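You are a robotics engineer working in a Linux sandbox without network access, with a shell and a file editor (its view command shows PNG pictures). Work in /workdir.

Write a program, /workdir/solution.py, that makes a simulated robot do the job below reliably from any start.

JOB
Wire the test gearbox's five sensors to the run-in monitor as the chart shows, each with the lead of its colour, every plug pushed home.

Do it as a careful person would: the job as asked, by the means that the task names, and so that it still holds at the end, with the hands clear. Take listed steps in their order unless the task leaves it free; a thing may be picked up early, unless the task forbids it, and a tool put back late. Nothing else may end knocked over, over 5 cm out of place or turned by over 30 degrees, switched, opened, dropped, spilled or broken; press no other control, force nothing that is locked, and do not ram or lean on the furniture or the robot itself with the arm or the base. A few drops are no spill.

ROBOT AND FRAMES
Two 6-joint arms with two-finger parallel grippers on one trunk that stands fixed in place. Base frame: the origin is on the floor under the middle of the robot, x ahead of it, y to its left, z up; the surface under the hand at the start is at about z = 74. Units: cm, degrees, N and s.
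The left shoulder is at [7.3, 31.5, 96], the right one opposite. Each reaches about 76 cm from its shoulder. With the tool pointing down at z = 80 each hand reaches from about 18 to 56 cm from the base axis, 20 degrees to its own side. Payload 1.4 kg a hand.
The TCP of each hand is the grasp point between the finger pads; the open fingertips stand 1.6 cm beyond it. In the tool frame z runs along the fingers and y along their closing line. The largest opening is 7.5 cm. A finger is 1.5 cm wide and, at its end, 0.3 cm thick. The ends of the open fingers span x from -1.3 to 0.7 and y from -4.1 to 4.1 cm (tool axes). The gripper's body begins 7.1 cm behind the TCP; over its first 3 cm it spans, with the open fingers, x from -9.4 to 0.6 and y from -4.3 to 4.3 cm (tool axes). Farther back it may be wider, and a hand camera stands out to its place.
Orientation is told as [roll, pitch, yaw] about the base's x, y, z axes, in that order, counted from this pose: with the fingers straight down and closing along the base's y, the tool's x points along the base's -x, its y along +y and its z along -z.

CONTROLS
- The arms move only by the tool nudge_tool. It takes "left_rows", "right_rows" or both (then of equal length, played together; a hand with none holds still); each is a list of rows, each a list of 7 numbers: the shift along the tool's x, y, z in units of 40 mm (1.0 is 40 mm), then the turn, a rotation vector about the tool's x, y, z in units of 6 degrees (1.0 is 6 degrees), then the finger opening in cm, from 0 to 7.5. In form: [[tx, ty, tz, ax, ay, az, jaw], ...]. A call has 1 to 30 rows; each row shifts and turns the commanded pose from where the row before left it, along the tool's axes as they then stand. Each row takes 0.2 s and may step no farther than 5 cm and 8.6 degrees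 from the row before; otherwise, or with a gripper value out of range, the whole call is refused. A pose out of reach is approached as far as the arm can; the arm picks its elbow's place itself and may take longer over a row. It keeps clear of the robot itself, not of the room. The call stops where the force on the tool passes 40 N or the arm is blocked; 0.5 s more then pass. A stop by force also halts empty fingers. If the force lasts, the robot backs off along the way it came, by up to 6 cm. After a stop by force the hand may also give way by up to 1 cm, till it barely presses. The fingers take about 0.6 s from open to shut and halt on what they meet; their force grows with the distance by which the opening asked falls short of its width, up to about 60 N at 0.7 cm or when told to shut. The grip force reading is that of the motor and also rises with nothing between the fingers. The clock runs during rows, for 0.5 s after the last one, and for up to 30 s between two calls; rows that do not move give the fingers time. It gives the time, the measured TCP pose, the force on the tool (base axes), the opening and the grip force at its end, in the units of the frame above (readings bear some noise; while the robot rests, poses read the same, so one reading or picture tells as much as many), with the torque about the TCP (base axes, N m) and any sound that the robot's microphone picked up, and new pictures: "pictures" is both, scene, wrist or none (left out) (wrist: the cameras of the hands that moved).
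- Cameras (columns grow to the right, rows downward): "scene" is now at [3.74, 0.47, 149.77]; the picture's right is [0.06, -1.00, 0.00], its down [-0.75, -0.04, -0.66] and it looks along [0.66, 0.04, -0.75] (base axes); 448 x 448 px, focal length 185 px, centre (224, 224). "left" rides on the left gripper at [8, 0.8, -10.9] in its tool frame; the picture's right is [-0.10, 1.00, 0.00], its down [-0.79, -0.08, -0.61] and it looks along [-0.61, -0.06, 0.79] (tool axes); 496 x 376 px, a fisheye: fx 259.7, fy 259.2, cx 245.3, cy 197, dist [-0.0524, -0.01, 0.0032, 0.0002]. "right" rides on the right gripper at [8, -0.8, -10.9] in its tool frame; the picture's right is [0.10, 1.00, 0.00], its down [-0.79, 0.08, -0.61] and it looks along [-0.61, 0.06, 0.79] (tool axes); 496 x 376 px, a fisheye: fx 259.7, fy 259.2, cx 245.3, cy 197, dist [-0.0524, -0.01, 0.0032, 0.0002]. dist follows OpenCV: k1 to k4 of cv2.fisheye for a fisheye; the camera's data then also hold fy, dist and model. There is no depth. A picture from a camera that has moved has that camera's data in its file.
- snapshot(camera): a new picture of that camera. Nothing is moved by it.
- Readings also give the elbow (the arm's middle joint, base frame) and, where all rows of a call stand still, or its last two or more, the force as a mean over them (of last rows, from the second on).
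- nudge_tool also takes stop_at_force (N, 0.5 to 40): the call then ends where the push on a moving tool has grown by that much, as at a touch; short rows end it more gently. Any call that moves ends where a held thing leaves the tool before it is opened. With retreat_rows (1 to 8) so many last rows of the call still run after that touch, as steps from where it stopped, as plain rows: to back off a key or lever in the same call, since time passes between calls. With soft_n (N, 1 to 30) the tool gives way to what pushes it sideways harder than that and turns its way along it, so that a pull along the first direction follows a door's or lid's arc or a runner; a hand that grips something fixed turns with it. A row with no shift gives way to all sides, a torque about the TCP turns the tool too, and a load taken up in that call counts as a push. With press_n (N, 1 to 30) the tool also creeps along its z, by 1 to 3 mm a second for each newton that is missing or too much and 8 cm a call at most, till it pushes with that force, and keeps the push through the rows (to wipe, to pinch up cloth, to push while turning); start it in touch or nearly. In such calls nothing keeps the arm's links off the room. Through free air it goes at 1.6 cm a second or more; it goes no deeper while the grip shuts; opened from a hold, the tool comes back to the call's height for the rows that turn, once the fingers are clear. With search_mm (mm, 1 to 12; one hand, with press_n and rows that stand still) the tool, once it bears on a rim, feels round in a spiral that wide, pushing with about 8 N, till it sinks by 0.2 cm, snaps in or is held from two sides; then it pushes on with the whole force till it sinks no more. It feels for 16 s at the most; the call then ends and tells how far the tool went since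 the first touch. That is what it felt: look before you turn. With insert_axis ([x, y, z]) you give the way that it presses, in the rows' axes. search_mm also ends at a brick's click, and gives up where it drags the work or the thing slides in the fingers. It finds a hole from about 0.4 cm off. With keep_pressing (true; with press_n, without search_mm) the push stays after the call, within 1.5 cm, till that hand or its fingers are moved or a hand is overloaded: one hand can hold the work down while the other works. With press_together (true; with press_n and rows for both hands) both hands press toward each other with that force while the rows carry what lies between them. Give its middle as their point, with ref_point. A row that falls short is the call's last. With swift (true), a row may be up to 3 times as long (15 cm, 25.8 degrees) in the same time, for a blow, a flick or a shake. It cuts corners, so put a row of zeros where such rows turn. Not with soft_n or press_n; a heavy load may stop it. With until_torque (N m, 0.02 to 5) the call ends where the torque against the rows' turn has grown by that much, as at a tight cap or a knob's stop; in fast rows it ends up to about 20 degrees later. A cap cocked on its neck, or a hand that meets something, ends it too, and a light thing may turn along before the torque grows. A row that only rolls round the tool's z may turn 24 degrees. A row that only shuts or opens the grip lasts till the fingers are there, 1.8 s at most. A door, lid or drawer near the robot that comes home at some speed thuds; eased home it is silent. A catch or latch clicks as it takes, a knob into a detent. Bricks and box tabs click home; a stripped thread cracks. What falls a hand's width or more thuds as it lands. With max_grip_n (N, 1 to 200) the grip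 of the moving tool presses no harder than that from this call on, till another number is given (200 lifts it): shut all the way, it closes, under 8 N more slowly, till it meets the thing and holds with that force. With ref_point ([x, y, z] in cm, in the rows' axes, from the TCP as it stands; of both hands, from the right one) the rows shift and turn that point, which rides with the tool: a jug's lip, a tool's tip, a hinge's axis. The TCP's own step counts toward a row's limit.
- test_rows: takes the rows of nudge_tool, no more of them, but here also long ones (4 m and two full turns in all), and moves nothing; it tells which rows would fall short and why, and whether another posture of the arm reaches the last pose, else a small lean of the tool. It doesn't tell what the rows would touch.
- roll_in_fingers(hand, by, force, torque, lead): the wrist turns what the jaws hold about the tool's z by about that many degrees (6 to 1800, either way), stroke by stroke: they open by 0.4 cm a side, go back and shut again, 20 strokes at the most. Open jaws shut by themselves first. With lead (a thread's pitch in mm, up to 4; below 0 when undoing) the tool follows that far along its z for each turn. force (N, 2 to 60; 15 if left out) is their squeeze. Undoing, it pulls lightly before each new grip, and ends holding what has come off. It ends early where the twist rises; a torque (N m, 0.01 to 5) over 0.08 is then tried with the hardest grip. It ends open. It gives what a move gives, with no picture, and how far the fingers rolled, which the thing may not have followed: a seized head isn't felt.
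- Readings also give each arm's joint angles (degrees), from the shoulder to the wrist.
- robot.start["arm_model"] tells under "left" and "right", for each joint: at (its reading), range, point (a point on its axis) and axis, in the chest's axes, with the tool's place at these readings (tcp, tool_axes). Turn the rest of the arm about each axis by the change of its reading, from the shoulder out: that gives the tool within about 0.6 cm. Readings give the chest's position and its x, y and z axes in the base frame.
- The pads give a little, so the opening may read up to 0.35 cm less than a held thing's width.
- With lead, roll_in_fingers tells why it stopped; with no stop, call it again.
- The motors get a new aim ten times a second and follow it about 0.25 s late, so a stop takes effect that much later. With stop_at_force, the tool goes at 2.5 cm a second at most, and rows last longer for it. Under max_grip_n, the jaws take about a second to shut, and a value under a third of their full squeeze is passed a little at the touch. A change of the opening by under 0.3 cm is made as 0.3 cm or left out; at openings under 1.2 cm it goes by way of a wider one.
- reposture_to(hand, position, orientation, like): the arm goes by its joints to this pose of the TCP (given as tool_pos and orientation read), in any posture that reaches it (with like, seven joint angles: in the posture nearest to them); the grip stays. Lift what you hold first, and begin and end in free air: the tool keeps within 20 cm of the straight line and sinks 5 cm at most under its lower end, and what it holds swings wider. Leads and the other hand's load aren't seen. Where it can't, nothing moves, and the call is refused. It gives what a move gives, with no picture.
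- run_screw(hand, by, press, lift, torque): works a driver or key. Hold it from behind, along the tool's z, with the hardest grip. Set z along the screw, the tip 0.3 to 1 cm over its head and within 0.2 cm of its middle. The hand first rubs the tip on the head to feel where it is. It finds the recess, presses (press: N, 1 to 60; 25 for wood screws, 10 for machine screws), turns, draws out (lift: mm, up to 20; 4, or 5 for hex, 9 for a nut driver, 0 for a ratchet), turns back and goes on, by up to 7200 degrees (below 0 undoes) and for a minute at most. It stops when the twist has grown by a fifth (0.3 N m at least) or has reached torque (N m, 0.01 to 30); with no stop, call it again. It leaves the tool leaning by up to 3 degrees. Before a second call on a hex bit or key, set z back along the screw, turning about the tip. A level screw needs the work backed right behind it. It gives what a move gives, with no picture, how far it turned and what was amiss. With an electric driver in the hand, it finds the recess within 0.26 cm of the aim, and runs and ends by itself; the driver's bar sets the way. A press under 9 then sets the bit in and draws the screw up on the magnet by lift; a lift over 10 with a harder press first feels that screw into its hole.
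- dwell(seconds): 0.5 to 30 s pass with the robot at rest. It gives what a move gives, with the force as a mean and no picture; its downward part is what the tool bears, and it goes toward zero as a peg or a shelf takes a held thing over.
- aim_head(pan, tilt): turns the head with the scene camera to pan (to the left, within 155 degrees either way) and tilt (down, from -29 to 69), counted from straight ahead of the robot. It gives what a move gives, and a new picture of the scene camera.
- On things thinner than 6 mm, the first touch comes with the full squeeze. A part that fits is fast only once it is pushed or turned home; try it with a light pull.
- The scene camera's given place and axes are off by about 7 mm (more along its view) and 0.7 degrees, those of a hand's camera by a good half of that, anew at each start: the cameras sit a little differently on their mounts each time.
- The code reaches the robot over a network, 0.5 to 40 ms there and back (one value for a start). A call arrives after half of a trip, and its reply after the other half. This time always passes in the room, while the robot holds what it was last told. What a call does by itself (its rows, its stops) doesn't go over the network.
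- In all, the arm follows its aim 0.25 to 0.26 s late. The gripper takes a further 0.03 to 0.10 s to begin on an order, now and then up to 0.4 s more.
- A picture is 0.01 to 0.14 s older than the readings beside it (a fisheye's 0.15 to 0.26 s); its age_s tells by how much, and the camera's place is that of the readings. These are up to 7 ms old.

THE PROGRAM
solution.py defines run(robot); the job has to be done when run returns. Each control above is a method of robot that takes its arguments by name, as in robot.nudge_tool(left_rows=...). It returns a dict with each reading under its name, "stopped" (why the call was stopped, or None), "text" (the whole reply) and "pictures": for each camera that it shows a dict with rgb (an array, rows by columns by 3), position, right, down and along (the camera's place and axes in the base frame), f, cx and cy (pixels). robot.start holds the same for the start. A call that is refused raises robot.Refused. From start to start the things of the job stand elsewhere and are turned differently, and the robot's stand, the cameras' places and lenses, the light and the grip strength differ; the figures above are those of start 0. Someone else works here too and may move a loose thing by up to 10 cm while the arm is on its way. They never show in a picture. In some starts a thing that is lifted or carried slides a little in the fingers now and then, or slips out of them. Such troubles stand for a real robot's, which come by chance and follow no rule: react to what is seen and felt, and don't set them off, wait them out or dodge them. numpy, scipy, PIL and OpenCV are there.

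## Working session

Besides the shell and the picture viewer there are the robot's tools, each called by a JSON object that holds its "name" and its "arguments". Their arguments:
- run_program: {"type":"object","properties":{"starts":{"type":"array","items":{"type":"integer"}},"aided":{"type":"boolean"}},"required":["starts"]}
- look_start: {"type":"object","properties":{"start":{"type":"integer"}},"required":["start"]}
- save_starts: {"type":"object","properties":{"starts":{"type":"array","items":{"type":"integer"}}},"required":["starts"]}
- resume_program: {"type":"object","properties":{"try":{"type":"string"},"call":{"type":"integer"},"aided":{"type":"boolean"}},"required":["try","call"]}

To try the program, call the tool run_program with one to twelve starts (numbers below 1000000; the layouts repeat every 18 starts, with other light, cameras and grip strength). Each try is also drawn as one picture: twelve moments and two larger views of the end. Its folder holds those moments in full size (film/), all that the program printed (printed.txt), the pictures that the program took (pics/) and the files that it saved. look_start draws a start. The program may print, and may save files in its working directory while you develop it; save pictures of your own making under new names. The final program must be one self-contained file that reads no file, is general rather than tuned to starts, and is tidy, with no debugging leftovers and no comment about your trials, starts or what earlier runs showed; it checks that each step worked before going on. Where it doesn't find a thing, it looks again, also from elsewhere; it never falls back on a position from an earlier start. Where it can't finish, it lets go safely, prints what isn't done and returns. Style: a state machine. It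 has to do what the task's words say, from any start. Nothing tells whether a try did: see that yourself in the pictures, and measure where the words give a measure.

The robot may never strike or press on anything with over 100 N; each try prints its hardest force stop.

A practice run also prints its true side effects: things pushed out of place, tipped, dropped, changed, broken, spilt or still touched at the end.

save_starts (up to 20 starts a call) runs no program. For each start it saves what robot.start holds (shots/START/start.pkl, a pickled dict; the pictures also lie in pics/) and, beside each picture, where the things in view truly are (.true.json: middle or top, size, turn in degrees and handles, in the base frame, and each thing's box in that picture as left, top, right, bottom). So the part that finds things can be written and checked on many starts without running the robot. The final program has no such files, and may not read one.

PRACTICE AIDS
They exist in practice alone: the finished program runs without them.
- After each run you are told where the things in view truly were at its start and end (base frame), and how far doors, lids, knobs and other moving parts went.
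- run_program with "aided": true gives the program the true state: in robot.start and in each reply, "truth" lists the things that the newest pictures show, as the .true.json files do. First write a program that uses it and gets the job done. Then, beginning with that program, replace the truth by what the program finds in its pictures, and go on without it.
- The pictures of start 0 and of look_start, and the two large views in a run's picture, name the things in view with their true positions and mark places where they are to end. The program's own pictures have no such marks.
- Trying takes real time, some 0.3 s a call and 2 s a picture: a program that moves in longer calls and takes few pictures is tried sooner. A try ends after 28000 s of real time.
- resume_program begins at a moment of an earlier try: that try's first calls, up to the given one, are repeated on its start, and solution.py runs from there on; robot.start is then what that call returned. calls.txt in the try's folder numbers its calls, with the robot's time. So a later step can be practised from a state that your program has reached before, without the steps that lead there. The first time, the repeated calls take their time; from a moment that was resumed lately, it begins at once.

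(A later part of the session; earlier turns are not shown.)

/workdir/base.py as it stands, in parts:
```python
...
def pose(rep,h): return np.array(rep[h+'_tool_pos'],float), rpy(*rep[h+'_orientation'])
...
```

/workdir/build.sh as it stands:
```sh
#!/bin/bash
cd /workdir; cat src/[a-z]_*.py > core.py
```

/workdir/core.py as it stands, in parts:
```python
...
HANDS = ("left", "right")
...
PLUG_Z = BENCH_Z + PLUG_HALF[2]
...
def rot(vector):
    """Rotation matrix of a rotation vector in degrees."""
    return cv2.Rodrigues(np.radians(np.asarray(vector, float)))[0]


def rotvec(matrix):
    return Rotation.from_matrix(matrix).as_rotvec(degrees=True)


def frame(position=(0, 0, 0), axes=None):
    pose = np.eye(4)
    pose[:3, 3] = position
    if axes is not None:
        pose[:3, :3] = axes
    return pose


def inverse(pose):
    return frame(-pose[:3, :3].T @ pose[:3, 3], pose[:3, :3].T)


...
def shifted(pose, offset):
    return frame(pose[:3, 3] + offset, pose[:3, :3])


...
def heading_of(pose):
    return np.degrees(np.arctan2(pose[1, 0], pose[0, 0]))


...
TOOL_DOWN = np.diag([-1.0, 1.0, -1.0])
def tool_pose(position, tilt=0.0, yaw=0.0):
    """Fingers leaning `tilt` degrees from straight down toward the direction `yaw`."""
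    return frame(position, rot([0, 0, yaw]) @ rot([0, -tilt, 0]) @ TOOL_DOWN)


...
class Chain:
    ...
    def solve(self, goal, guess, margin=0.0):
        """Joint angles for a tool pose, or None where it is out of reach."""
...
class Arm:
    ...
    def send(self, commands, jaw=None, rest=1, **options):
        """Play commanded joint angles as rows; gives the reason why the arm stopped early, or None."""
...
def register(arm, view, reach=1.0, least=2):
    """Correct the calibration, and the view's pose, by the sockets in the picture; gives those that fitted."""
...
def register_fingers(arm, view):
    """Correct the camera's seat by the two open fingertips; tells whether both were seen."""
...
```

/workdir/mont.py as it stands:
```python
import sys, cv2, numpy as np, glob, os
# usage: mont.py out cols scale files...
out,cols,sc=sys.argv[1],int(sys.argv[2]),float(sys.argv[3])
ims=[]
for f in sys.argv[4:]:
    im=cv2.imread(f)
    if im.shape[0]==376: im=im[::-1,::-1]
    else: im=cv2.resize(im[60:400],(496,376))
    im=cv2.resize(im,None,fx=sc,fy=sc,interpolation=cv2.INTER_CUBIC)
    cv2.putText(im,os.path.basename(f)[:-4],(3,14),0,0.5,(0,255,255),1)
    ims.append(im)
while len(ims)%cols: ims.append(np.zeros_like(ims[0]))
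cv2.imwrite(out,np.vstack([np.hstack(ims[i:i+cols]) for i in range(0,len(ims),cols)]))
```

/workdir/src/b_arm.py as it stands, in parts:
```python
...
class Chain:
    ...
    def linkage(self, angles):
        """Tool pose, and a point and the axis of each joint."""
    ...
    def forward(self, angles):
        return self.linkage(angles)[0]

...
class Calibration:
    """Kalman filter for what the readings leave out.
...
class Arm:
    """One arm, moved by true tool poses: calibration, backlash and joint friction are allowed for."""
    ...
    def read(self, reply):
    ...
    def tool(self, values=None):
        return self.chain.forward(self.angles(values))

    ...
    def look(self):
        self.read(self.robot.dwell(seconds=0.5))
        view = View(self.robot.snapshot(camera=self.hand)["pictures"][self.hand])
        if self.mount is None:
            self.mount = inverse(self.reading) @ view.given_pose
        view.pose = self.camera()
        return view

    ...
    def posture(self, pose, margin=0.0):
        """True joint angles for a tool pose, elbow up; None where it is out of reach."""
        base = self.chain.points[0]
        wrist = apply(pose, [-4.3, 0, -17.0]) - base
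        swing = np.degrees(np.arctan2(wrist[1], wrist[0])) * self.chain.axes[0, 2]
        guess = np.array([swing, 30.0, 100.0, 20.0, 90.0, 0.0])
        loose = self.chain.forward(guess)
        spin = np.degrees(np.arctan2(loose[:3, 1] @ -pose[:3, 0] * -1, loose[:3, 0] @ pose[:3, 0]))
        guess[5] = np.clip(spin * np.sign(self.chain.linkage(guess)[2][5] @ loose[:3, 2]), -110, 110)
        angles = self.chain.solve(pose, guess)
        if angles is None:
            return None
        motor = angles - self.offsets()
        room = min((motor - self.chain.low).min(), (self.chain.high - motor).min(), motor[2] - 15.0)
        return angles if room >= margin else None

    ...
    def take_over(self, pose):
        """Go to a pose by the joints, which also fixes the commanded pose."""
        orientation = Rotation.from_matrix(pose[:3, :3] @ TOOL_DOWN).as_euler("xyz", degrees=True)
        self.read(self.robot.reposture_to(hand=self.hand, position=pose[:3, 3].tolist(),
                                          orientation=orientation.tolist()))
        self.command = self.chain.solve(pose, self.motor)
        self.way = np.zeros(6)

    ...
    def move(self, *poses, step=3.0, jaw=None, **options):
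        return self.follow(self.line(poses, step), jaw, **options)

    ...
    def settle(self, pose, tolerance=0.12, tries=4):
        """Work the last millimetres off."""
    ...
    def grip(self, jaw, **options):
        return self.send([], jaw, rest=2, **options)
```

View /workdir/v/top.png

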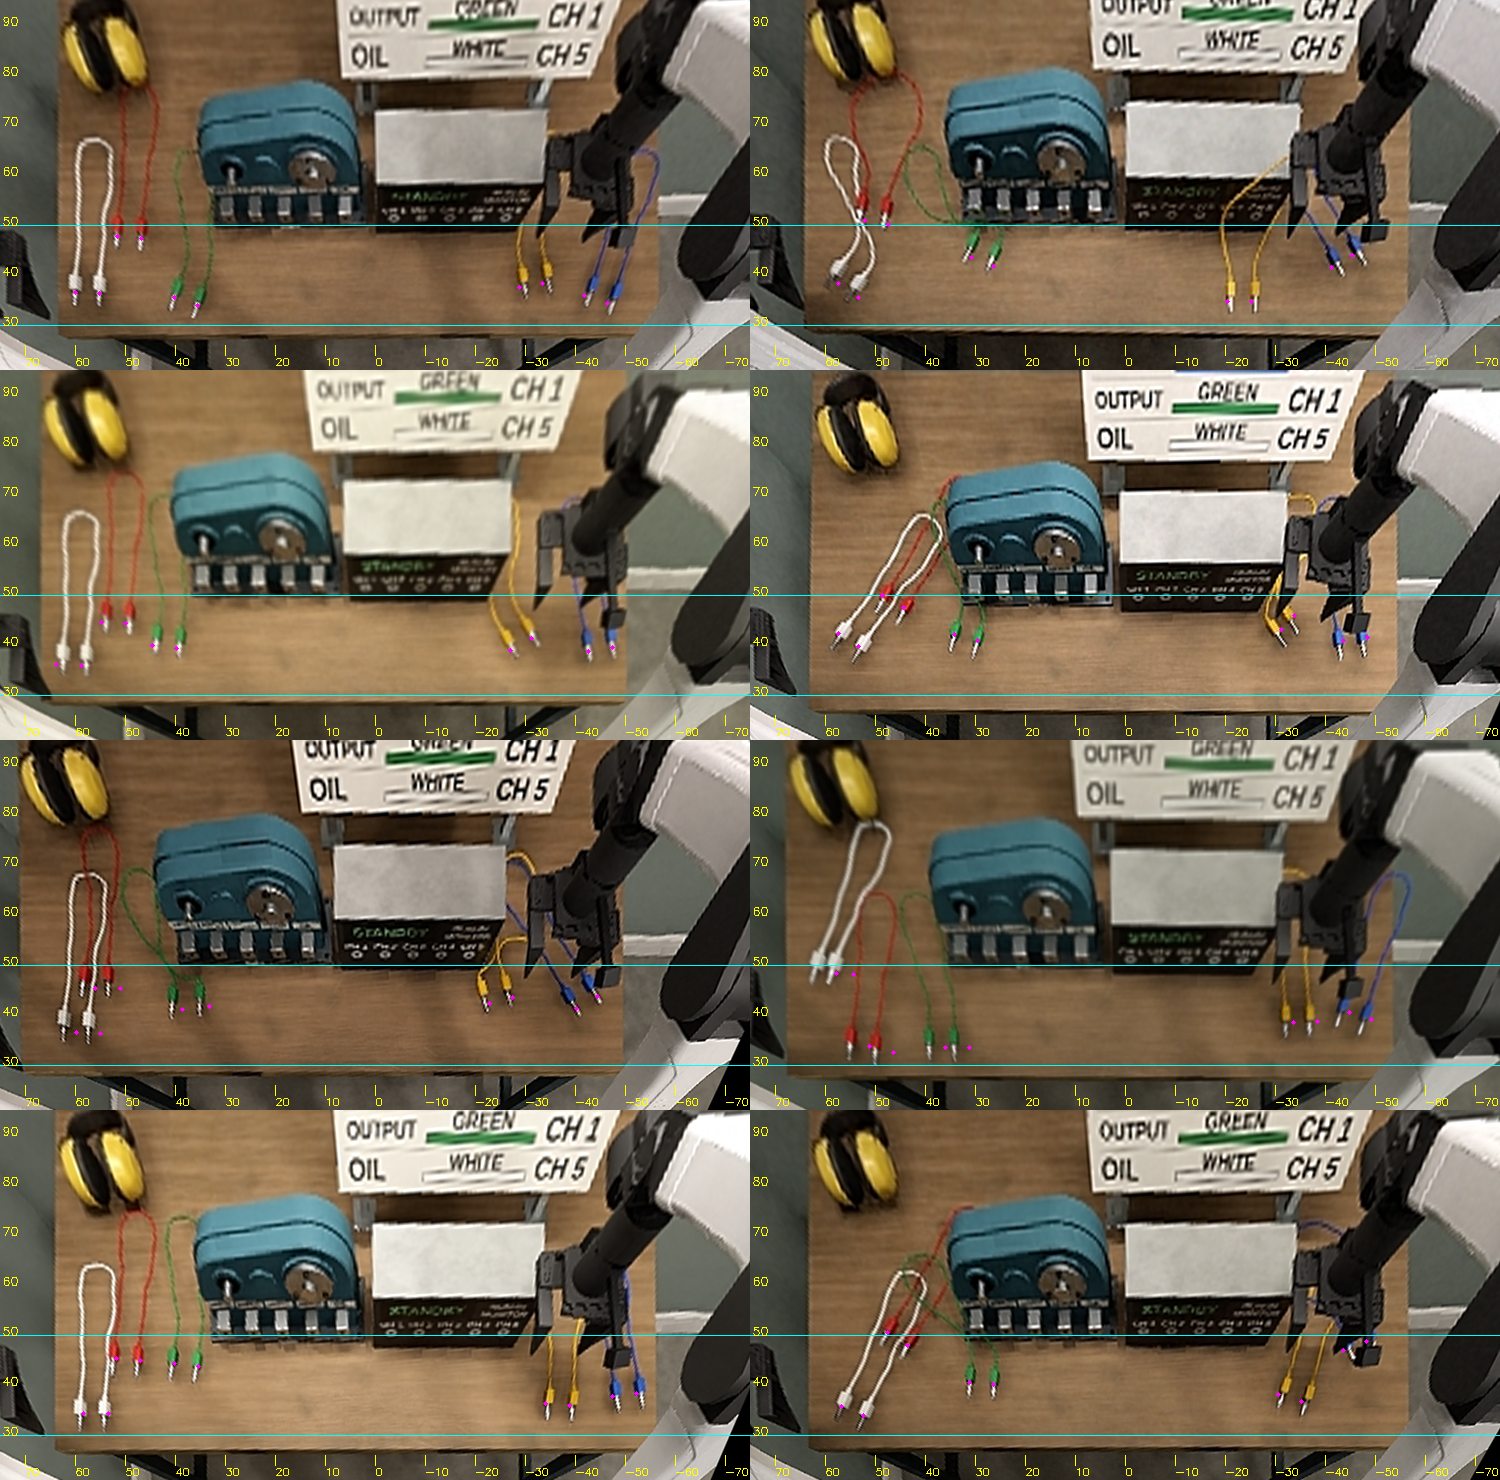

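View /workdir/v/m.png

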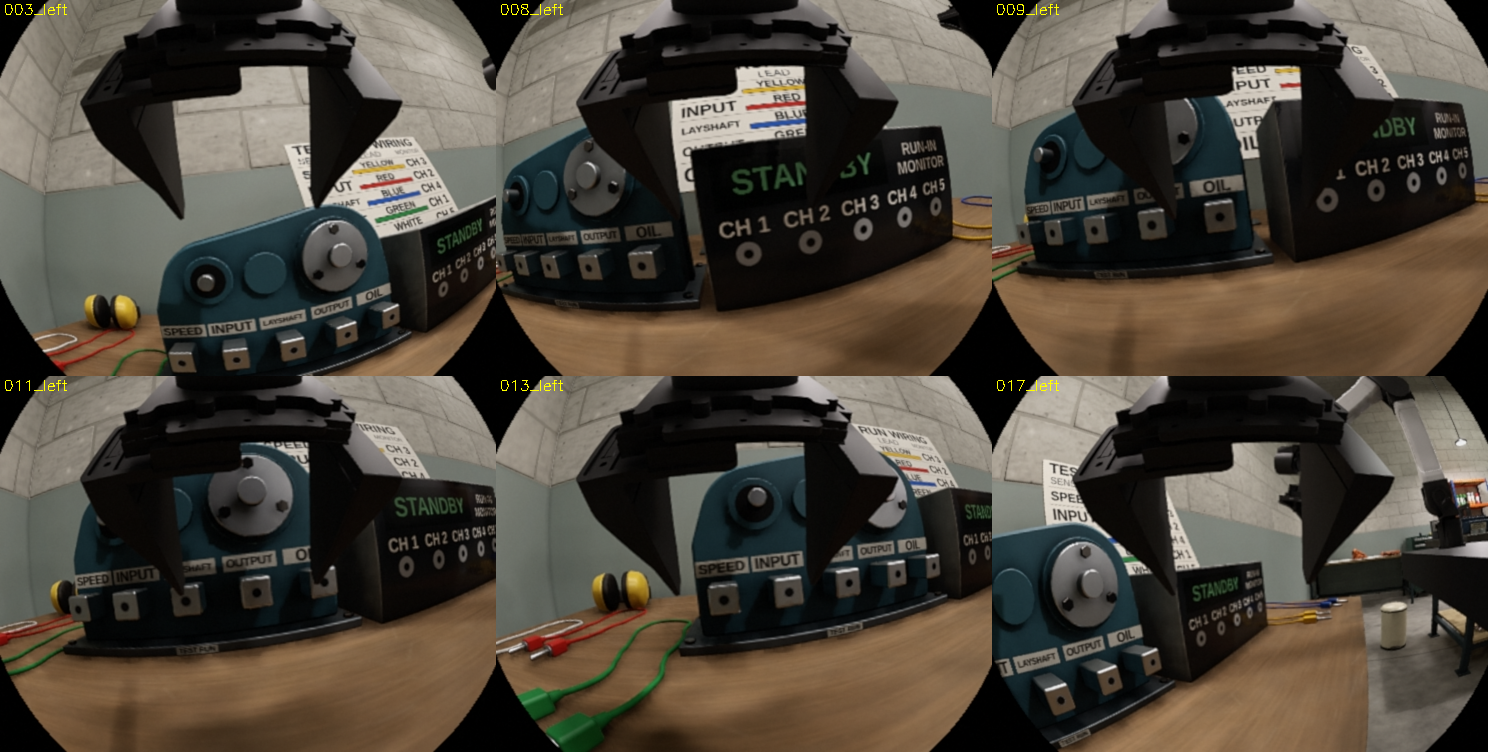

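```bash
cd /workdir; df -h . | tail -1; head -12 runs/006_start0/calls.txt; ls runs/006_start0; mkdir -p exp
python3 - <<'E'
import re
s=open('src/b_arm.py').read()
s=s.replace("""        loose = self.chain.forward(guess)
        spin = np.degrees(np.arctan2(loose[:3, 1] @ -pose[:3, 0] * -1, loose[:3, 0] @ pose[:3, 0]))
        guess[5] = np.clip(spin * np.sign(self.chain.linkage(guess)[2][5] @ loose[:3, 2]), -110, 110)
""","""        guess[5] = np.clip(-heading_of(inverse(self.chain.forward(guess)) @ pose), -110.0, 110.0)
""")
open('src/b_arm.py','w').write(s)
E
./build.sh
cat > dev.py <<'E'
"""Development harness: logs calls, saves checkpoints."""
import pickle, copyreg, io, os, cv2, numpy as np, time, sys
np.set_printoptions(precision=2,suppress=True,linewidth=200)
def pack(r):
    if not isinstance(r,dict) or not r.get('pictures'): return r
    r=dict(r); r['pictures']={k:dict(p,rgb=cv2.imencode('.png',p['rgb'])[1].tobytes()) for k,p in r['pictures'].items()}
    return r
def unpack(r):
    if not isinstance(r,dict) or not r.get('pictures'): return r
    r=dict(r); r['pictures']={k:dict(p,rgb=cv2.imdecode(np.frombuffer(p['rgb'],np.uint8),1)) for k,p in r['pictures'].items()}
    return r
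class Tap:
    def __init__(self,robot,n=0):
        self._r=robot; self.n=n; self.start=robot.start; self.Refused=robot.Refused; self.truth=robot.start.get('truth')
        self._f=open('log.pkl','wb'); pickle.dump((n,'start',{},pack(robot.start)),self._f)
    def __getattr__(self,name):
        if name.startswith('_'): raise AttributeError(name)
        f=getattr(self._r,name)
        def call(**kw):
            self.n+=1
            try: r=f(**kw)
            except self.Refused as e:
                pickle.dump((self.n,name,kw,str(e)),self._f); self._f.flush(); raise
            if r.get('truth'): self.truth=r['truth']
            pickle.dump((self.n,name,kw,pack(r)),self._f); self._f.flush()
            return r
        return call
class Refused(Exception): pass
class Replay:
    """Feeds logged replies."""
    Refused=Refused
    def __init__(self,folder,n=0):
        self.log={e[0]:e for e in read_log(folder)}; self.n=n; self.start=unpack(self.log[min(self.log)][3]); self.truth=None
    def __getattr__(self,name):
        if name.startswith('_'): raise AttributeError(name)
        def call(**kw):
            self.n+=1
            if self.n not in self.log: raise EOFError
            n,nm,k,r=self.log[self.n]
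            if nm!=name: raise EOFError(f'call {n}: logged {nm}, asked {name}')
            if isinstance(r,str): raise Refused(r)
            if r.get('truth'): self.truth=r['truth']
            return unpack(r)
        return call
def read_log(folder):
    out=[]
    with open(os.path.join(folder,'log.pkl'),'rb') as f:
        while True:
            try: out.append(pickle.load(f))
            except Exception: return out
class _P(pickle.Pickler):
    def persistent_id(self,o): return 'robot' if isinstance(o,(Tap,Replay)) else None
def save(tap,state,name=''):
    os.makedirs('ck',exist_ok=True)
    with open(f'ck/{tap.n:04d}{"_"+name if name else ""}.pkl','wb') as f: _P(f).dump(state)
def load(path,tap):
    class U(pickle.Unpickler):
        def persistent_load(self,p): return tap
    return U(open(path,'rb')).load()
def plugs(tap,colour):
    out=[]
    for t in tap.truth or []:
        if t['name']==colour+' plug': out.append(t)
    return out
E
cat > exp/e1.py <<'E'
from core import *
from dev import *
def show(tag,a,goal=None):
    t=a.tool(); s=f'{a.robot.n} {tag} pos {t[:3,3]} w {a.width} F {a.force}'
    if goal is not None: s+=f' err {t[:3,3]-goal[:3,3]} {rotvec(t[:3,:3]@goal[:3,:3].T)}'
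    print(s)
def calibrate(a):
    s=a.side; first=True
    for p,t,y in [([38,16,87],55,0),([40,2,84],55,0),([38,20,88],55,-40),([36,8,88],50,20),([40,26,84],55,0)]:
        g=tool_pose([p[0],s*p[1],p[2]],t,s*y); a.move(g); v=a.look()
        k=register(a,v,4.5 if first else 1.0,7 if first and s>0 else 3); first=first and not k
        show(str(sorted(k)),a,g)
    g=tool_pose([34,s*22,84],0,0); a.move(tool_pose([34,s*22,86],30,0),g); v=a.look(); print(register_fingers(a,v)); show('fingers',a,g)
def run(robot):
    r=Tap(robot); cal=Calibration(); cal.values[-3:]=[48.5,-1,0]; A={h:Arm(r,h,cal) for h in HANDS}
    for a in A.values(): a.take_over(tool_pose([33,a.side*38,93],20,0))
    for a in A.values():
        calibrate(a); a.move(tool_pose([33,a.side*38,90],10,0))
    print(cal.values[:18],'\n',cal.values[18:36],cal.values[36:])
    save(r,A)
    a=A['left']; v=a.look(); P=plugs(r,'green'); print(P)
    p=min(P,key=lambda t:t['centre'][1]); h=p['yaw']-90; c=np.array(p['centre'])-1.6*rot([0,0,h])[:,0]; c[2]=PLUG_Z
    g=tool_pose([c[0],c[1],74+.35+1.6],0,h+180)
    for dz in (8,3):
        a.move(shifted(g,[0,0,dz]),jaw=4.0); show('hover',a,shifted(g,[0,0,dz])); a.settle(shifted(g,[0,0,dz])); a.look(); show('settled',a,shifted(g,[0,0,dz]))
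    print(a.move(g,step=1)); show('down',a,g); a.settle(g); a.look(); show('down',a,g)
    a.grip(0); a.look(); show('grip',a,g); print(plugs(r,'green'))
    a.move(shifted(g,[0,0,5]),step=1.5); a.look(); show('lift',a); print(plugs(r,'green'))
    save(r,A)
    g2=tool_pose([36,24,74+.45+1.6],0,100)
    a.move(shifted(g2,[0,0,4])); a.look(); show('carried',a,shifted(g2,[0,0,4])); print(plugs(r,'green'))
    a.move(g2,step=1); a.settle(g2); a.look(); show('lowered',a,g2); print(plugs(r,'green'))
    a.grip(3.5); a.move(shifted(g2,[0,0,6]),step=1.5); a.look(); print(plugs(r,'green'))
    r.snapshot(camera='scene')
    save(r,A)
E
cat > solution.py <<'E'
import sys; sys.path.insert(0,'/workdir'); sys.path.insert(0,'/workdir/exp')
from e1 import run
E
```

```text
/dev/vda        252G  1.8G   80G   3% /
1 1.2 s reposture_to
2 2.2 s reposture_to
3 4.7 s nudge_tool
4 6.5 s nudge_tool
5 8.0 s nudge_tool
6 9.5 s nudge_tool
7 11.1 s nudge_tool
8 12.6 s nudge_tool
9 14.1 s nudge_tool
10 15.7 s nudge_tool
11 17.0 s nudge_tool
12 18.7 s nudge_tool
calls.txt
film
film.png
log.pkl
pics
printed.txt
solution.py
```

{"name": "run_program", "arguments": {"starts": [0], "aided": true}}

```text
start 0: the program ran to its end; ended at 91 s after 84 calls; force stops 0; side effects: none; picture: runs/007_start0/film.png
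truly, at the start (base frame, cm): yellow lead middle [55.6, -32.2, 74.3]; yellow plug middle [37.6, -28.8, 74.7], turned -81.0 degrees; yellow plug middle [38.4, -33.5, 74.7], turned -81.0 degrees; red lead middle [65.4, 47.9, 74.3]; red plug middle [47.8, 51.6, 74.7], turned -94.0 degrees; red plug middle [47.4, 46.8, 74.7], turned -94.0 degrees; blue lead middle [52.2, -49.5, 74.3]; blue plug middle [35.9, -41.8, 74.7], turned -108.0 degrees; blue plug middle [34.4, -46.4, 74.7], turned -108.0 degrees; green lead middle [52.2, 36.1, 74.3]; green plug middle [35.5, 40.1, 74.7], turned -109.0 degrees; green plug middle [33.9, 35.6, 74.7], turned -109.0 degrees; white lead middle [54.3, 56.7, 74.3]; white plug middle [36.5, 59.9, 74.7], turned -92.0 degrees; white plug middle [36.3, 55.1, 74.7], turned -92.0 degrees
truly, at the end (base frame, cm): yellow lead middle [55.6, -32.2, 74.3]; yellow plug middle [37.6, -28.8, 74.7], turned -81.0 degrees; yellow plug middle [38.4, -33.5, 74.7], turned -81.0 degrees; red lead middle [65.4, 47.9, 74.3]; red plug middle [47.8, 51.6, 74.7], turned -94.0 degrees; red plug middle [47.4, 46.8, 74.7], turned -94.0 degrees; blue lead middle [52.2, -49.5, 74.3]; blue plug middle [35.9, -41.8, 74.7], turned -108.0 degrees; blue plug middle [34.4, -46.4, 74.7], turned -108.0 degrees; green lead middle [49.3, 36.5, 74.3]; green plug middle [32.2, 40.7, 74.7], turned -97.0 degrees; green plug middle [34.3, 22.1, 74.7], turned -46.0 degrees; white lead middle [54.3, 56.7, 74.3]; white plug middle [36.5, 59.9, 74.7], turned -92.0 degrees; white plug middle [36.3, 55.1, 74.7], turned -92.0 degrees
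], 'yaw': -109.0, 'tilt': 90, 'foot_top_z': [74.0, 75.5]}, {'name': 'green plug', 'centre': [33.9, 35.6, 74.7], 'size': [1.5, 1.5, 6.0], 'yaw': -109.0, 'tilt': 90, 'foot_top_z': [74.0, 75.5]}]
43 hover pos [36.09 35.04 84.23] w 4.0 F [-2.6 -0.3  0.6] err [ 0.67 -0.04  0.28] [ 0.34 -1.66 -0.29]
49 settled pos [36.07 35.34 83.96] w 4.0 F [ 0.   1.3 -1.7] err [0.66 0.26 0.01] [ 0.8  -1.46  0.53]
50 hover pos [34.91 34.81 78.67] w 4.0 F [0.  0.5 0. ] err [-0.5  -0.27 -0.28] [-0.75  1.14 -0.38]
56 settled pos [34.62 34.86 78.89] w 4.0 F [ 2.3  0.7 -1.2] err [-0.79 -0.22 -0.06] [-0.76  1.46  0.75]
None
57 down pos [35.98 35.43 76.19] w 4.0 F [0.5 0.1 1.7] err [0.57 0.36 0.24] [ 0.85 -1.35 -0.48]
63 down pos [36.04 35.46 75.94] w 4.0 F [-0.4 -1.  -1. ] err [ 0.63  0.39 -0.01] [ 0.79 -1.47 -0.42]
66 grip pos [36.12 35.5  75.99] w 1.4 F [-1.  -1.   0.7] err [0.71 0.42 0.04] [ 0.8  -1.48 -0.45]
[{'name': 'green plug', 'centre': [35.5, 40.1, 74.7], 'size': [1.5, 1.5, 6.0], 'yaw': -109.0, 'tilt': 90, 'foot_top_z': [74.0, 75.5]}, {'name': 'green plug', 'centre': [34.1, 36.3, 74.9], 'size': [1.5, 1.5, 6.0], 'yaw': -107.0, 'tilt': 91, 'foot_top_z': [74.1, 75.7]}]
69 lift pos [34.98 34.79 80.79] w 1.4 F [-0.4  1.  -2.2]
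[{'name': 'green plug', 'centre': [35.5, 40.1, 74.7], 'size': [1.5, 1.5, 6.0], 'yaw': -109.0, 'tilt': 90, 'foot_top_z': [74.0, 75.5]}, {'name': 'green plug', 'centre': [33.0, 35.4, 79.6], 'size': [1.5, 1.5, 6.0], 'yaw': -106.0, 'tilt': 92, 'foot_top_z': [78.8, 80.5]}]
72 carried pos [36.07 24.37 79.92] w 1.4 F [ 2.7  0.7 -0.6] err [ 0.07  0.37 -0.13] [ 0.59 -0.33  0.11]
[{'name': 'green plug', 'centre': [32.2, 40.7, 74.7], 'size': [1.5, 1.5, 6.0], 'yaw': -97.0, 'tilt': 90, 'foot_top_z': [74.0, 75.5]}, {'name': 'green plug', 'centre': [36.5, 22.7, 78.8], 'size': [1.5, 1.5, 6.0], 'yaw': 12.0, 'tilt': 92, 'foot_top_z': [78.0, 79.7]}]
79 lowered pos [36.07 23.81 75.96] w 1.4 F [-0.4  0.8  1.2] err [ 0.07 -0.19 -0.09] [-0.57 -0.5  -0.6 ]
[{'name': 'green plug', 'centre': [32.2, 40.7, 74.7], 'size': [1.5, 1.5, 6.0], 'yaw': -97.0, 'tilt': 90, 'foot_top_z': [74.0, 75.5]}, {'name': 'green plug', 'centre': [36.5, 21.9, 75.0], 'size': [1.5, 1.5, 6.0], 'yaw': 10.0, 'tilt': 93, 'foot_top_z': [74.1, 76.0]}]
[{'name': 'green plug', 'centre': [32.2, 40.7, 74.7], 'size': [1.5, 1.5, 6.0], 'yaw': -97.0, 'tilt': 90, 'foot_top_z': [74.0, 75.5]}, {'name': 'green plug', 'centre': [34.3, 22.1, 74.7], 'size': [1.5, 1.5, 6.0], 'yaw': -46.0, 'tilt': 90, 'foot_top_z': [74.0, 75.5]}]
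```

```bash
cd /workdir; cut -c1-200 runs/007_start0/printed.txt | head -24; tail -5 runs/007_start0/calls.txt; ls runs/007_start0/pics/*.png | tail -12; python3 mont.py v/m.png 3 1.0 $(ls runs/007_start0/pics/*.png | tail -9)
```

```text
5 [0, 1, 2, 3, 4, 5, 6, 7] pos [37.92 16.48 86.9 ] w 7.5 F [1.1 0.  2.1] err [-0.08  0.48 -0.1 ] [ 2.02  0.09 -0.63]
8 [0, 1, 2, 3, 4, 5, 6, 7, 8, 9] pos [39.74  1.59 84.31] w 7.5 F [-1.4  1.9  0.6] err [-0.26 -0.41  0.31] [-0.4   0.25 -1.4 ]
11 [0, 1, 2, 3, 4] pos [37.88 20.36 87.9 ] w 7.5 F [ 0.4 -0.5 -2.5] err [-0.12  0.36 -0.1 ] [0.2  0.06 0.47]
14 [0, 1, 2, 3, 4, 5, 6, 7] pos [35.82  7.77 87.53] w 7.5 F [-0.6  2.5  0.2] err [-0.18 -0.23 -0.47] [-0.13 -0.07 -0.67]
17 [0, 1, 2, 3, 4] pos [39.68 25.85 83.53] w 7.5 F [ 0.2 -0.5  2.1] err [-0.32 -0.15 -0.47] [-0.39  1.33  0.01]
True
20 fingers pos [33.98 22.24 83.91] w 7.5 F [-2.3  0.3 -0.2] err [-0.02  0.24 -0.09] [-0.32  0.31 -0.51]
24 [3, 4, 5, 6, 7, 8, 9] pos [ 37.24 -16.58  85.82] w 7.5 F [-0.4 -0.3  1.6] err [-0.76 -0.58 -1.18] [ 0.51  2.77 -1.08]
27 [1, 2, 3, 4, 5, 6, 7, 8, 9] pos [40.01 -2.29 84.48] w 7.5 F [-0.7 -2.1  1.2] err [ 0.01 -0.29  0.48] [ 0.49 -0.05 -0.64]
30 [6, 7, 8, 9] pos [ 37.89 -20.7   87.75] w 7.5 F [ 0.4  0.6 -2.8] err [-0.11 -0.7  -0.25] [ 0.02  1.41 -1.15]
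33 [2, 3, 4, 5, 6, 7, 8, 9] pos [35.88 -7.65 87.7 ] w 7.5 F [-1.3 -2.7  0.9] err [-0.12  0.35 -0.3 ] [0.38 0.13 0.65]
36 [5, 6, 7, 8, 9] pos [ 39.81 -26.11  83.67] w 7.5 F [0.  1.1 1.1] err [-0.19 -0.11 -0.33] [ 0.09  1.26 -0.43]
False
39 fingers pos [ 33.9  -22.03  83.82] w 7.5 F [-2.8 -0.7 -0.7] err [-0.1  -0.03 -0.18] [0.38 0.18 0.77]
[ 0.32  0.01  0.01 -0.   -0.69 -3.27  0.02 -0.   -0.01 -0.02 -0.07 -0.    0.02  0.26  0.26 -0.18 -0.4  -0.33] 
 [-2.13  1.02 -0.62  3.26 -1.71  2.2   0.02  0.01 -0.01 -0.   -0.05 -0.01 -0.14 -0.01 -0.06 -0.56  0.36  0.39] [47.86 -3.54 -1.28]
[{'name': 'green plug', 'centre': [35.5, 40.1, 74.7], 'size': [1.5, 1.5, 6.0], 'yaw': -109.0, 'tilt': 90, 'foot_top_z': [74.0, 75.5]}, {'name': 'green plug', 'centre': [33.9, 35.6, 74.7], 'size': [1.5
43 hover pos [36.09 35.04 84.23] w 4.0 F [-2.6 -0.3  0.6] err [ 0.67 -0.04  0.28] [ 0.34 -1.66 -0.29]
49 settled pos [36.07 35.34 83.96] w 4.0 F [ 0.   1.3 -1.7] err [0.66 0.26 0.01] [ 0.8  -1.46  0.53]
50 hover pos [34.91 34.81 78.67] w 4.0 F [0.  0.5 0. ] err [-0.5  -0.27 -0.28] [-0.75  1.14 -0.38]
56 settled pos [34.62 34.86 78.89] w 4.0 F [ 2.3  0.7 -1.2] err [-0.79 -0.22 -0.06] [-0.76  1.46  0.75]
None
57 down pos [35.98 35.43 76.19] w 4.0 F [0.5 0.1 1.7] err [0.57 0.36 0.24] [ 0.85 -1.35 -0.48]
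63 down pos [36.04 35.46 75.94] w 4.0 F [-0.4 -1.  -1. ] err [ 0.63  0.39 -0.01] [ 0.79 -1.47 -0.42]
80 88.0 s nudge_tool
81 89.7 s nudge_tool
82 90.7 s dwell
83 90.8 s snapshot
84 90.8 s snapshot
runs/007_start0/pics/042_right.png
runs/007_start0/pics/046_right.png
runs/007_start0/pics/049_left.png
runs/007_start0/pics/058_left.png
runs/007_start0/pics/066_left.png
runs/007_start0/pics/074_left.png
runs/007_start0/pics/077_left.png
runs/007_start0/pics/081_left.png
runs/007_start0/pics/085_left.png
runs/007_start0/pics/093_left.png
runs/007_start0/pics/098_left.png
runs/007_start0/pics/099_scene.png
```

View /workdir/v/m.png

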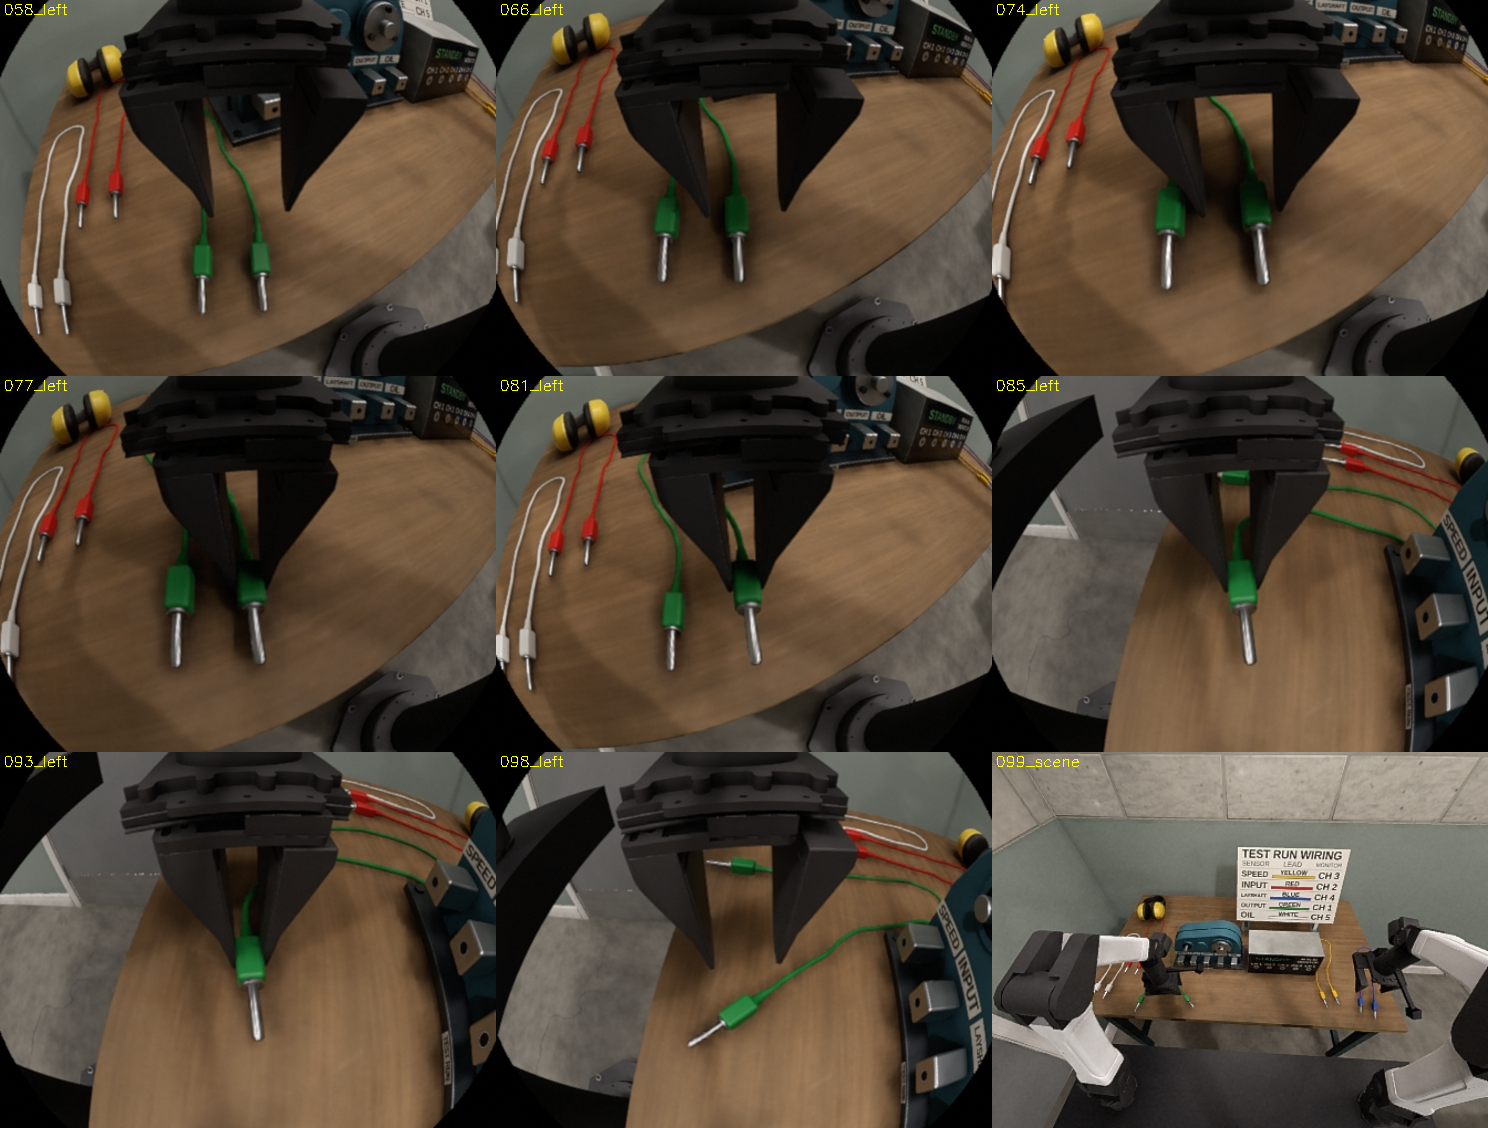

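```bash
cd /workdir; cat > an1.py <<'E'
from core import *
from dev import *
import sys
def trace(folder,hand,lo,hi,state=None):
    L=read_log(folder); s=unpack(L[0][3]); import types
    if 'arm_model' not in s: s=dict(s,arm_model=pickle.load(open('shots/0/start.pkl','rb'))['arm_model'])
    a=Arm(types.SimpleNamespace(start=s),hand,Calibration()); cmd=a.reading.copy(); q=a.motor.copy(); out=[]
    for n,name,kw,r in L[1:]:
        if isinstance(r,str) or 'left_tool_pos' not in r: continue
        if name=='reposture_to' and kw['hand']==hand: cmd=frame(kw['position'],Rotation.from_euler('xyz',kw['orientation'],degrees=True).as_matrix()@TOOL_DOWN)
        for row in kw.get(hand+'_rows',[]): cmd=cmd@frame(np.array(row[:3])*4,rot(np.array(row[3:6])*6))
        a.read(r); q2=a.chain.solve(cmd,a.motor,margin=-10)
        if r['stopped']: cmd=a.reading.copy()
        if lo<=n<=hi: print(n,name[:5],'dcmd',q2-q,'trav',a.travel,'lag',q2-a.motor)
        out.append((n,name,q2,a.motor.copy(),r['time'])); q=q2
    return out
if __name__=='__main__': trace(sys.argv[1],sys.argv[2],int(sys.argv[3]),int(sys.argv[4]))
E
python3 an1.py runs/007_start0 left 40 82
```

```text
40 nudge dcmd [ 0.  0. -0.  0. -0.  0.] trav [-0.01 -0.   -0.05  0.05 -0.05 -0.01] lag [-0.16 -1.03 -0.97  0.77 -0.79 -0.81]
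41 dwell dcmd [-0.  0. -0.  0. -0. -0.] trav [-0.01 -0.02 -0.01 -0.02 -0.01 -0.01] lag [-0.15 -1.   -0.97  0.79 -0.78 -0.81]
43 nudge dcmd [10.63 18.74 -5.83 -4.29  5.63 -9.3 ] trav [10.23 16.62 -5.57 -3.38  3.75 -8.93] lag [ 0.25  1.12 -1.23 -0.13  1.1  -1.18]
44 nudge dcmd [-1.52  0.51  2.06  3.01 -3.22 -0.  ] trav [-0.69  0.48  0.17  2.31 -1.48 -0.24] lag [-0.58  1.15  0.66  0.57 -0.64 -0.94]
45 nudge dcmd [-0.07 -0.    0.09 -3.5   3.61  2.97] trav [-0.13  0.16  0.02 -2.46  2.08  1.13] lag [-0.52  0.99  0.73 -0.46  0.89  0.91]
46 nudge dcmd [ 1.28 -1.93  0.07  3.16 -3.83 -3.09] trav [ 0.42 -0.12  0.19  2.32 -2.02 -1.28] lag [ 0.34 -0.82  0.61  0.37 -0.92 -0.9 ]
47 nudge dcmd [ 0.1  -0.   -1.92 -3.37  3.54  3.13] trav [-0.01  0.01 -0.36 -2.55  1.78  1.29] lag [ 0.46 -0.83 -0.95 -0.44  0.84  0.94]
48 dwell dcmd [ 0.  0. -0.  0.  0.  0.] trav [ 0.   -0.01 -0.01 -0.01  0.1   0.1 ] lag [ 0.45 -0.82 -0.93 -0.43  0.74  0.84]
50 nudge dcmd [ 0.11  8.1   6.18 -9.17 -3.6  -3.1 ] trav [ 0.22  6.77  4.68 -8.7  -2.02 -1.28] lag [ 0.35  0.51  0.56 -0.9  -0.84 -0.98]
51 nudge dcmd [-1.32 -2.26 -2.09 -0.46  3.68  3.02] trav [-0.35 -0.27 -0.58 -0.72  1.87  1.22] lag [-0.63 -1.48 -0.95 -0.64  0.97  0.83]
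52 nudge dcmd [-0.21 -0.19  2.09  2.36 -3.56 -3.13] trav [-0.06 -0.15  0.5   1.13 -1.58 -0.92] lag [-0.78 -1.52  0.65  0.59 -1.01 -1.39]
53 nudge dcmd [-0.16  0.   -2.01 -2.97  3.38  0.  ] trav [-0.33  0.01 -0.85 -1.76  1.3  -0.57] lag [-0.61 -1.53 -0.5  -0.63  1.08 -0.82]
54 nudge dcmd [ 1.39 -0.05  2.45  2.99 -3.28  3.29] trav [ 0.41 -0.03  1.12  1.94 -1.54  1.66] lag [ 0.36 -1.55  0.82  0.42 -0.67  0.81]
55 dwell dcmd [ 0.  0. -0.  0.  0.  0.] trav [-0.   -0.04  0.02 -0.   -0.05 -0.  ] lag [ 0.37 -1.51  0.8   0.43 -0.62  0.82]
57 nudge dcmd [ 0.22  6.35  0.97 -9.17  3.62 -3.31] trav [ 0.13  4.07  0.88 -7.92  2.06 -1.69] lag [ 0.46  0.76  0.89 -0.82  0.94 -0.8 ]
58 nudge dcmd [ 0.09  0.52  0.07  2.95 -3.76  3.33] trav [ 0.07  0.34  0.54  1.04 -1.94  1.59] lag [ 0.48  0.94  0.41  1.08 -0.88  0.94]
59 nudge dcmd [-0.    0.17 -2.27 -2.29  3.54 -3.2 ] trav [ 0.09  0.25 -1.55 -0.42  1.84 -1.56] lag [ 0.39  0.86 -0.31 -0.79  0.82 -0.71]
60 nudge dcmd [-1.28 -1.88  2.88  2.32 -3.66  3.3 ] trav [-0.37 -0.09  1.63  1.51 -1.96  1.77] lag [-0.52 -0.93  0.95  0.01 -0.87  0.82]
61 nudge dcmd [-0.15 -0.   -2.35 -3.39  3.66 -3.42] trav [-0.32 -0.07 -0.58 -2.7   1.89 -1.77] lag [-0.36 -0.85 -0.83 -0.68  0.89 -0.83]
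62 dwell dcmd [-0. -0.  0. -0. -0. -0.] trav [-0.01 -0.01 -0.01 -0.01  0.09 -0.05] lag [-0.35 -0.84 -0.82 -0.67  0.81 -0.78]
64 nudge dcmd [-0.  0. -0.  0. -0.  0.] trav [-0.03  0.02 -0.21  0.19 -0.   -0.07] lag [-0.31 -0.86 -0.61 -0.85  0.81 -0.71]
65 dwell dcmd [-0.  0. -0. -0. -0. -0.] trav [-0.01  0.   -0.01 -0.    0.   -0.01] lag [-0.31 -0.86 -0.6  -0.85  0.81 -0.71]
67 nudge dcmd [ 1.38 -7.22 -2.82 13.66 -3.59  3.29] trav [ 0.73 -6.84 -2.51 11.91 -1.93  1.72] lag [ 0.34 -1.23 -0.91  0.9  -0.86  0.86]
68 dwell dcmd [-0.  0. -0.  0. -0. -0.] trav [ 0.01 -0.   -0.03  0.21 -0.05 -0.05] lag [ 0.34 -1.23 -0.88  0.69 -0.81  0.91]
70 nudge dcmd [  9.44  -6.99  14.33  -8.63   3.61 127.99] trav [  9.05  -6.98  12.84  -7.29   1.94 127.32] lag [ 0.73 -1.24  0.61 -0.65  0.85  1.58]
71 dwell dcmd [ 0.  0. -0.  0.  0.  0.] trav [-0.01 -0.01  0.   -0.03  0.01  0.44] lag [ 0.74 -1.23  0.61 -0.62  0.84  1.14]
73 nudge dcmd [ 0.39  8.73  2.02 -8.68 -3.65  0.72] trav [ 0.64  6.53  2.08 -8.73 -1.87  0.98] lag [ 0.49  0.97  0.54 -0.57 -0.94  0.87]
74 nudge dcmd [-1.46  0.41 -1.87  2.18  3.56 -3.44] trav [-0.67  0.48 -0.39  0.84  1.59 -1.73] lag [-0.29  0.9  -0.93  0.76  1.03 -0.83]
75 nudge dcmd [-0.   -1.87  2.12 -2.86 -3.39  3.23] trav [-0.17 -0.08  0.67 -1.64 -1.51  1.02] lag [-0.13 -0.89  0.52 -0.46 -0.84  1.38]
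76 nudge dcmd [ 1.36 -0.   -2.15  2.98  3.49  0.  ] trav [ 0.63 -0.04 -0.49  1.63  1.81  0.41] lag [ 0.61 -0.85 -1.14  0.89  0.83  0.97]
77 nudge dcmd [-0.    1.81  1.94 -2.85 -3.69 -3.14] trav [ 0.01  0.11  0.43 -1.68 -1.94 -1.4 ] lag [ 0.61  0.84  0.38 -0.28 -0.93 -0.77]
78 dwell dcmd [ 0.  0. -0.  0.  0.  0.] trav [ 0.    0.06  0.01 -0.02 -0.   -0.1 ] lag [ 0.61  0.78  0.37 -0.27 -0.92 -0.67]
80 nudge dcmd [ 0.  0. -0.  0.  0.  0.] trav [ 0.02  0.03 -0.    0.01 -0.16 -0.24] lag [ 0.58  0.75  0.37 -0.27 -0.77 -0.43]
81 nudge dcmd [ -1.23 -11.8   -6.07  16.95   3.61   3.2 ] trav [-0.36 -9.98 -4.59 15.79  1.93  1.63] lag [-0.3  -1.08 -1.1   0.89  0.91  1.14]
82 dwell dcmd [ 0.  0. -0.  0.  0.  0.] trav [-0.07 -0.01 -0.01  0.2  -0.04  0.02] lag [-0.22 -1.07 -1.09  0.68  0.95  1.12]
```

```bash
cd /workdir; pip list 2>/dev/null | head -30; cat > exp/e2.py <<'E'
from core import *
from dev import *
def run(robot):
    r=Tap(robot); cal=Calibration(); cal.values[-3:]=[48.5,-1,0]; A={h:Arm(r,h,cal) for h in HANDS}
    for a in A.values(): a.take_over(tool_pose([33,a.side*38,93],20,0))
    rng=np.random.default_rng(0)
    for h,y in (('left',24),('left',-2),('right',-14)):
        a=A[h]; a.move(tool_pose([38,y,83],50,0))
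        for rep in range(4):
            s=rng.choice([-1,1],6) if rep%2==0 else -s
            q=a.motor+s*np.array([.3,.5,.5,.5,.6,.6]); a.send([q],rest=1)
            for k in range(7):
                q=q+s*(0.12 if rep<2 else 0.25); a.send([q],rest=1)
            a.read(r.dwell(seconds=1.0))
        a.move(tool_pose([33,a.side*38,93],20,0))
E
sed -i 's/from e[0-9]* /from e2 /' solution.py
```

```text
(no output)
```

{"name": "run_program", "arguments": {"starts": [0]}}

```text
start 0: the program ran to its end; ended at 126 s after 116 calls; force stops 0; side effects: none; picture: runs/008_start0/film.png
truly, at the start (base frame, cm): yellow lead middle [55.6, -32.2, 74.3]; yellow plug middle [37.6, -28.8, 74.7], turned -81.0 degrees; yellow plug middle [38.4, -33.5, 74.7], turned -81.0 degrees; red lead middle [65.4, 47.9, 74.3]; red plug middle [47.8, 51.6, 74.7], turned -94.0 degrees; red plug middle [47.4, 46.8, 74.7], turned -94.0 degrees; blue lead middle [52.2, -49.5, 74.3]; blue plug middle [35.9, -41.8, 74.7], turned -108.0 degrees; blue plug middle [34.4, -46.4, 74.7], turned -108.0 degrees; green lead middle [52.2, 36.1, 74.3]; green plug middle [35.5, 40.1, 74.7], turned -109.0 degrees; green plug middle [33.9, 35.6, 74.7], turned -109.0 degrees; white lead middle [54.3, 56.7, 74.3]; white plug middle [36.5, 59.9, 74.7], turned -92.0 degrees; white plug middle [36.3, 55.1, 74.7], turned -92.0 degrees
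truly, at the end (base frame, cm): yellow lead middle [55.6, -32.2, 74.3]; yellow plug middle [37.6, -28.8, 74.7], turned -81.0 degrees; yellow plug middle [38.4, -33.5, 74.7], turned -81.0 degrees; red lead middle [65.4, 47.9, 74.3]; red plug middle [47.8, 51.6, 74.7], turned -94.0 degrees; red plug middle [47.4, 46.8, 74.7], turned -94.0 degrees; blue lead middle [52.2, -49.5, 74.3]; blue plug middle [35.9, -41.8, 74.7], turned -108.0 degrees; blue plug middle [34.4, -46.4, 74.7], turned -108.0 degrees; green lead middle [52.2, 36.1, 74.3]; green plug middle [35.5, 40.1, 74.7], turned -109.0 degrees; green plug middle [33.9, 35.6, 74.7], turned -109.0 degrees; white lead middle [54.3, 56.7, 74.3]; white plug middle [36.5, 59.9, 74.7], turned -92.0 degrees; white plug middle [36.3, 55.1, 74.7], turned -92.0 degrees
```

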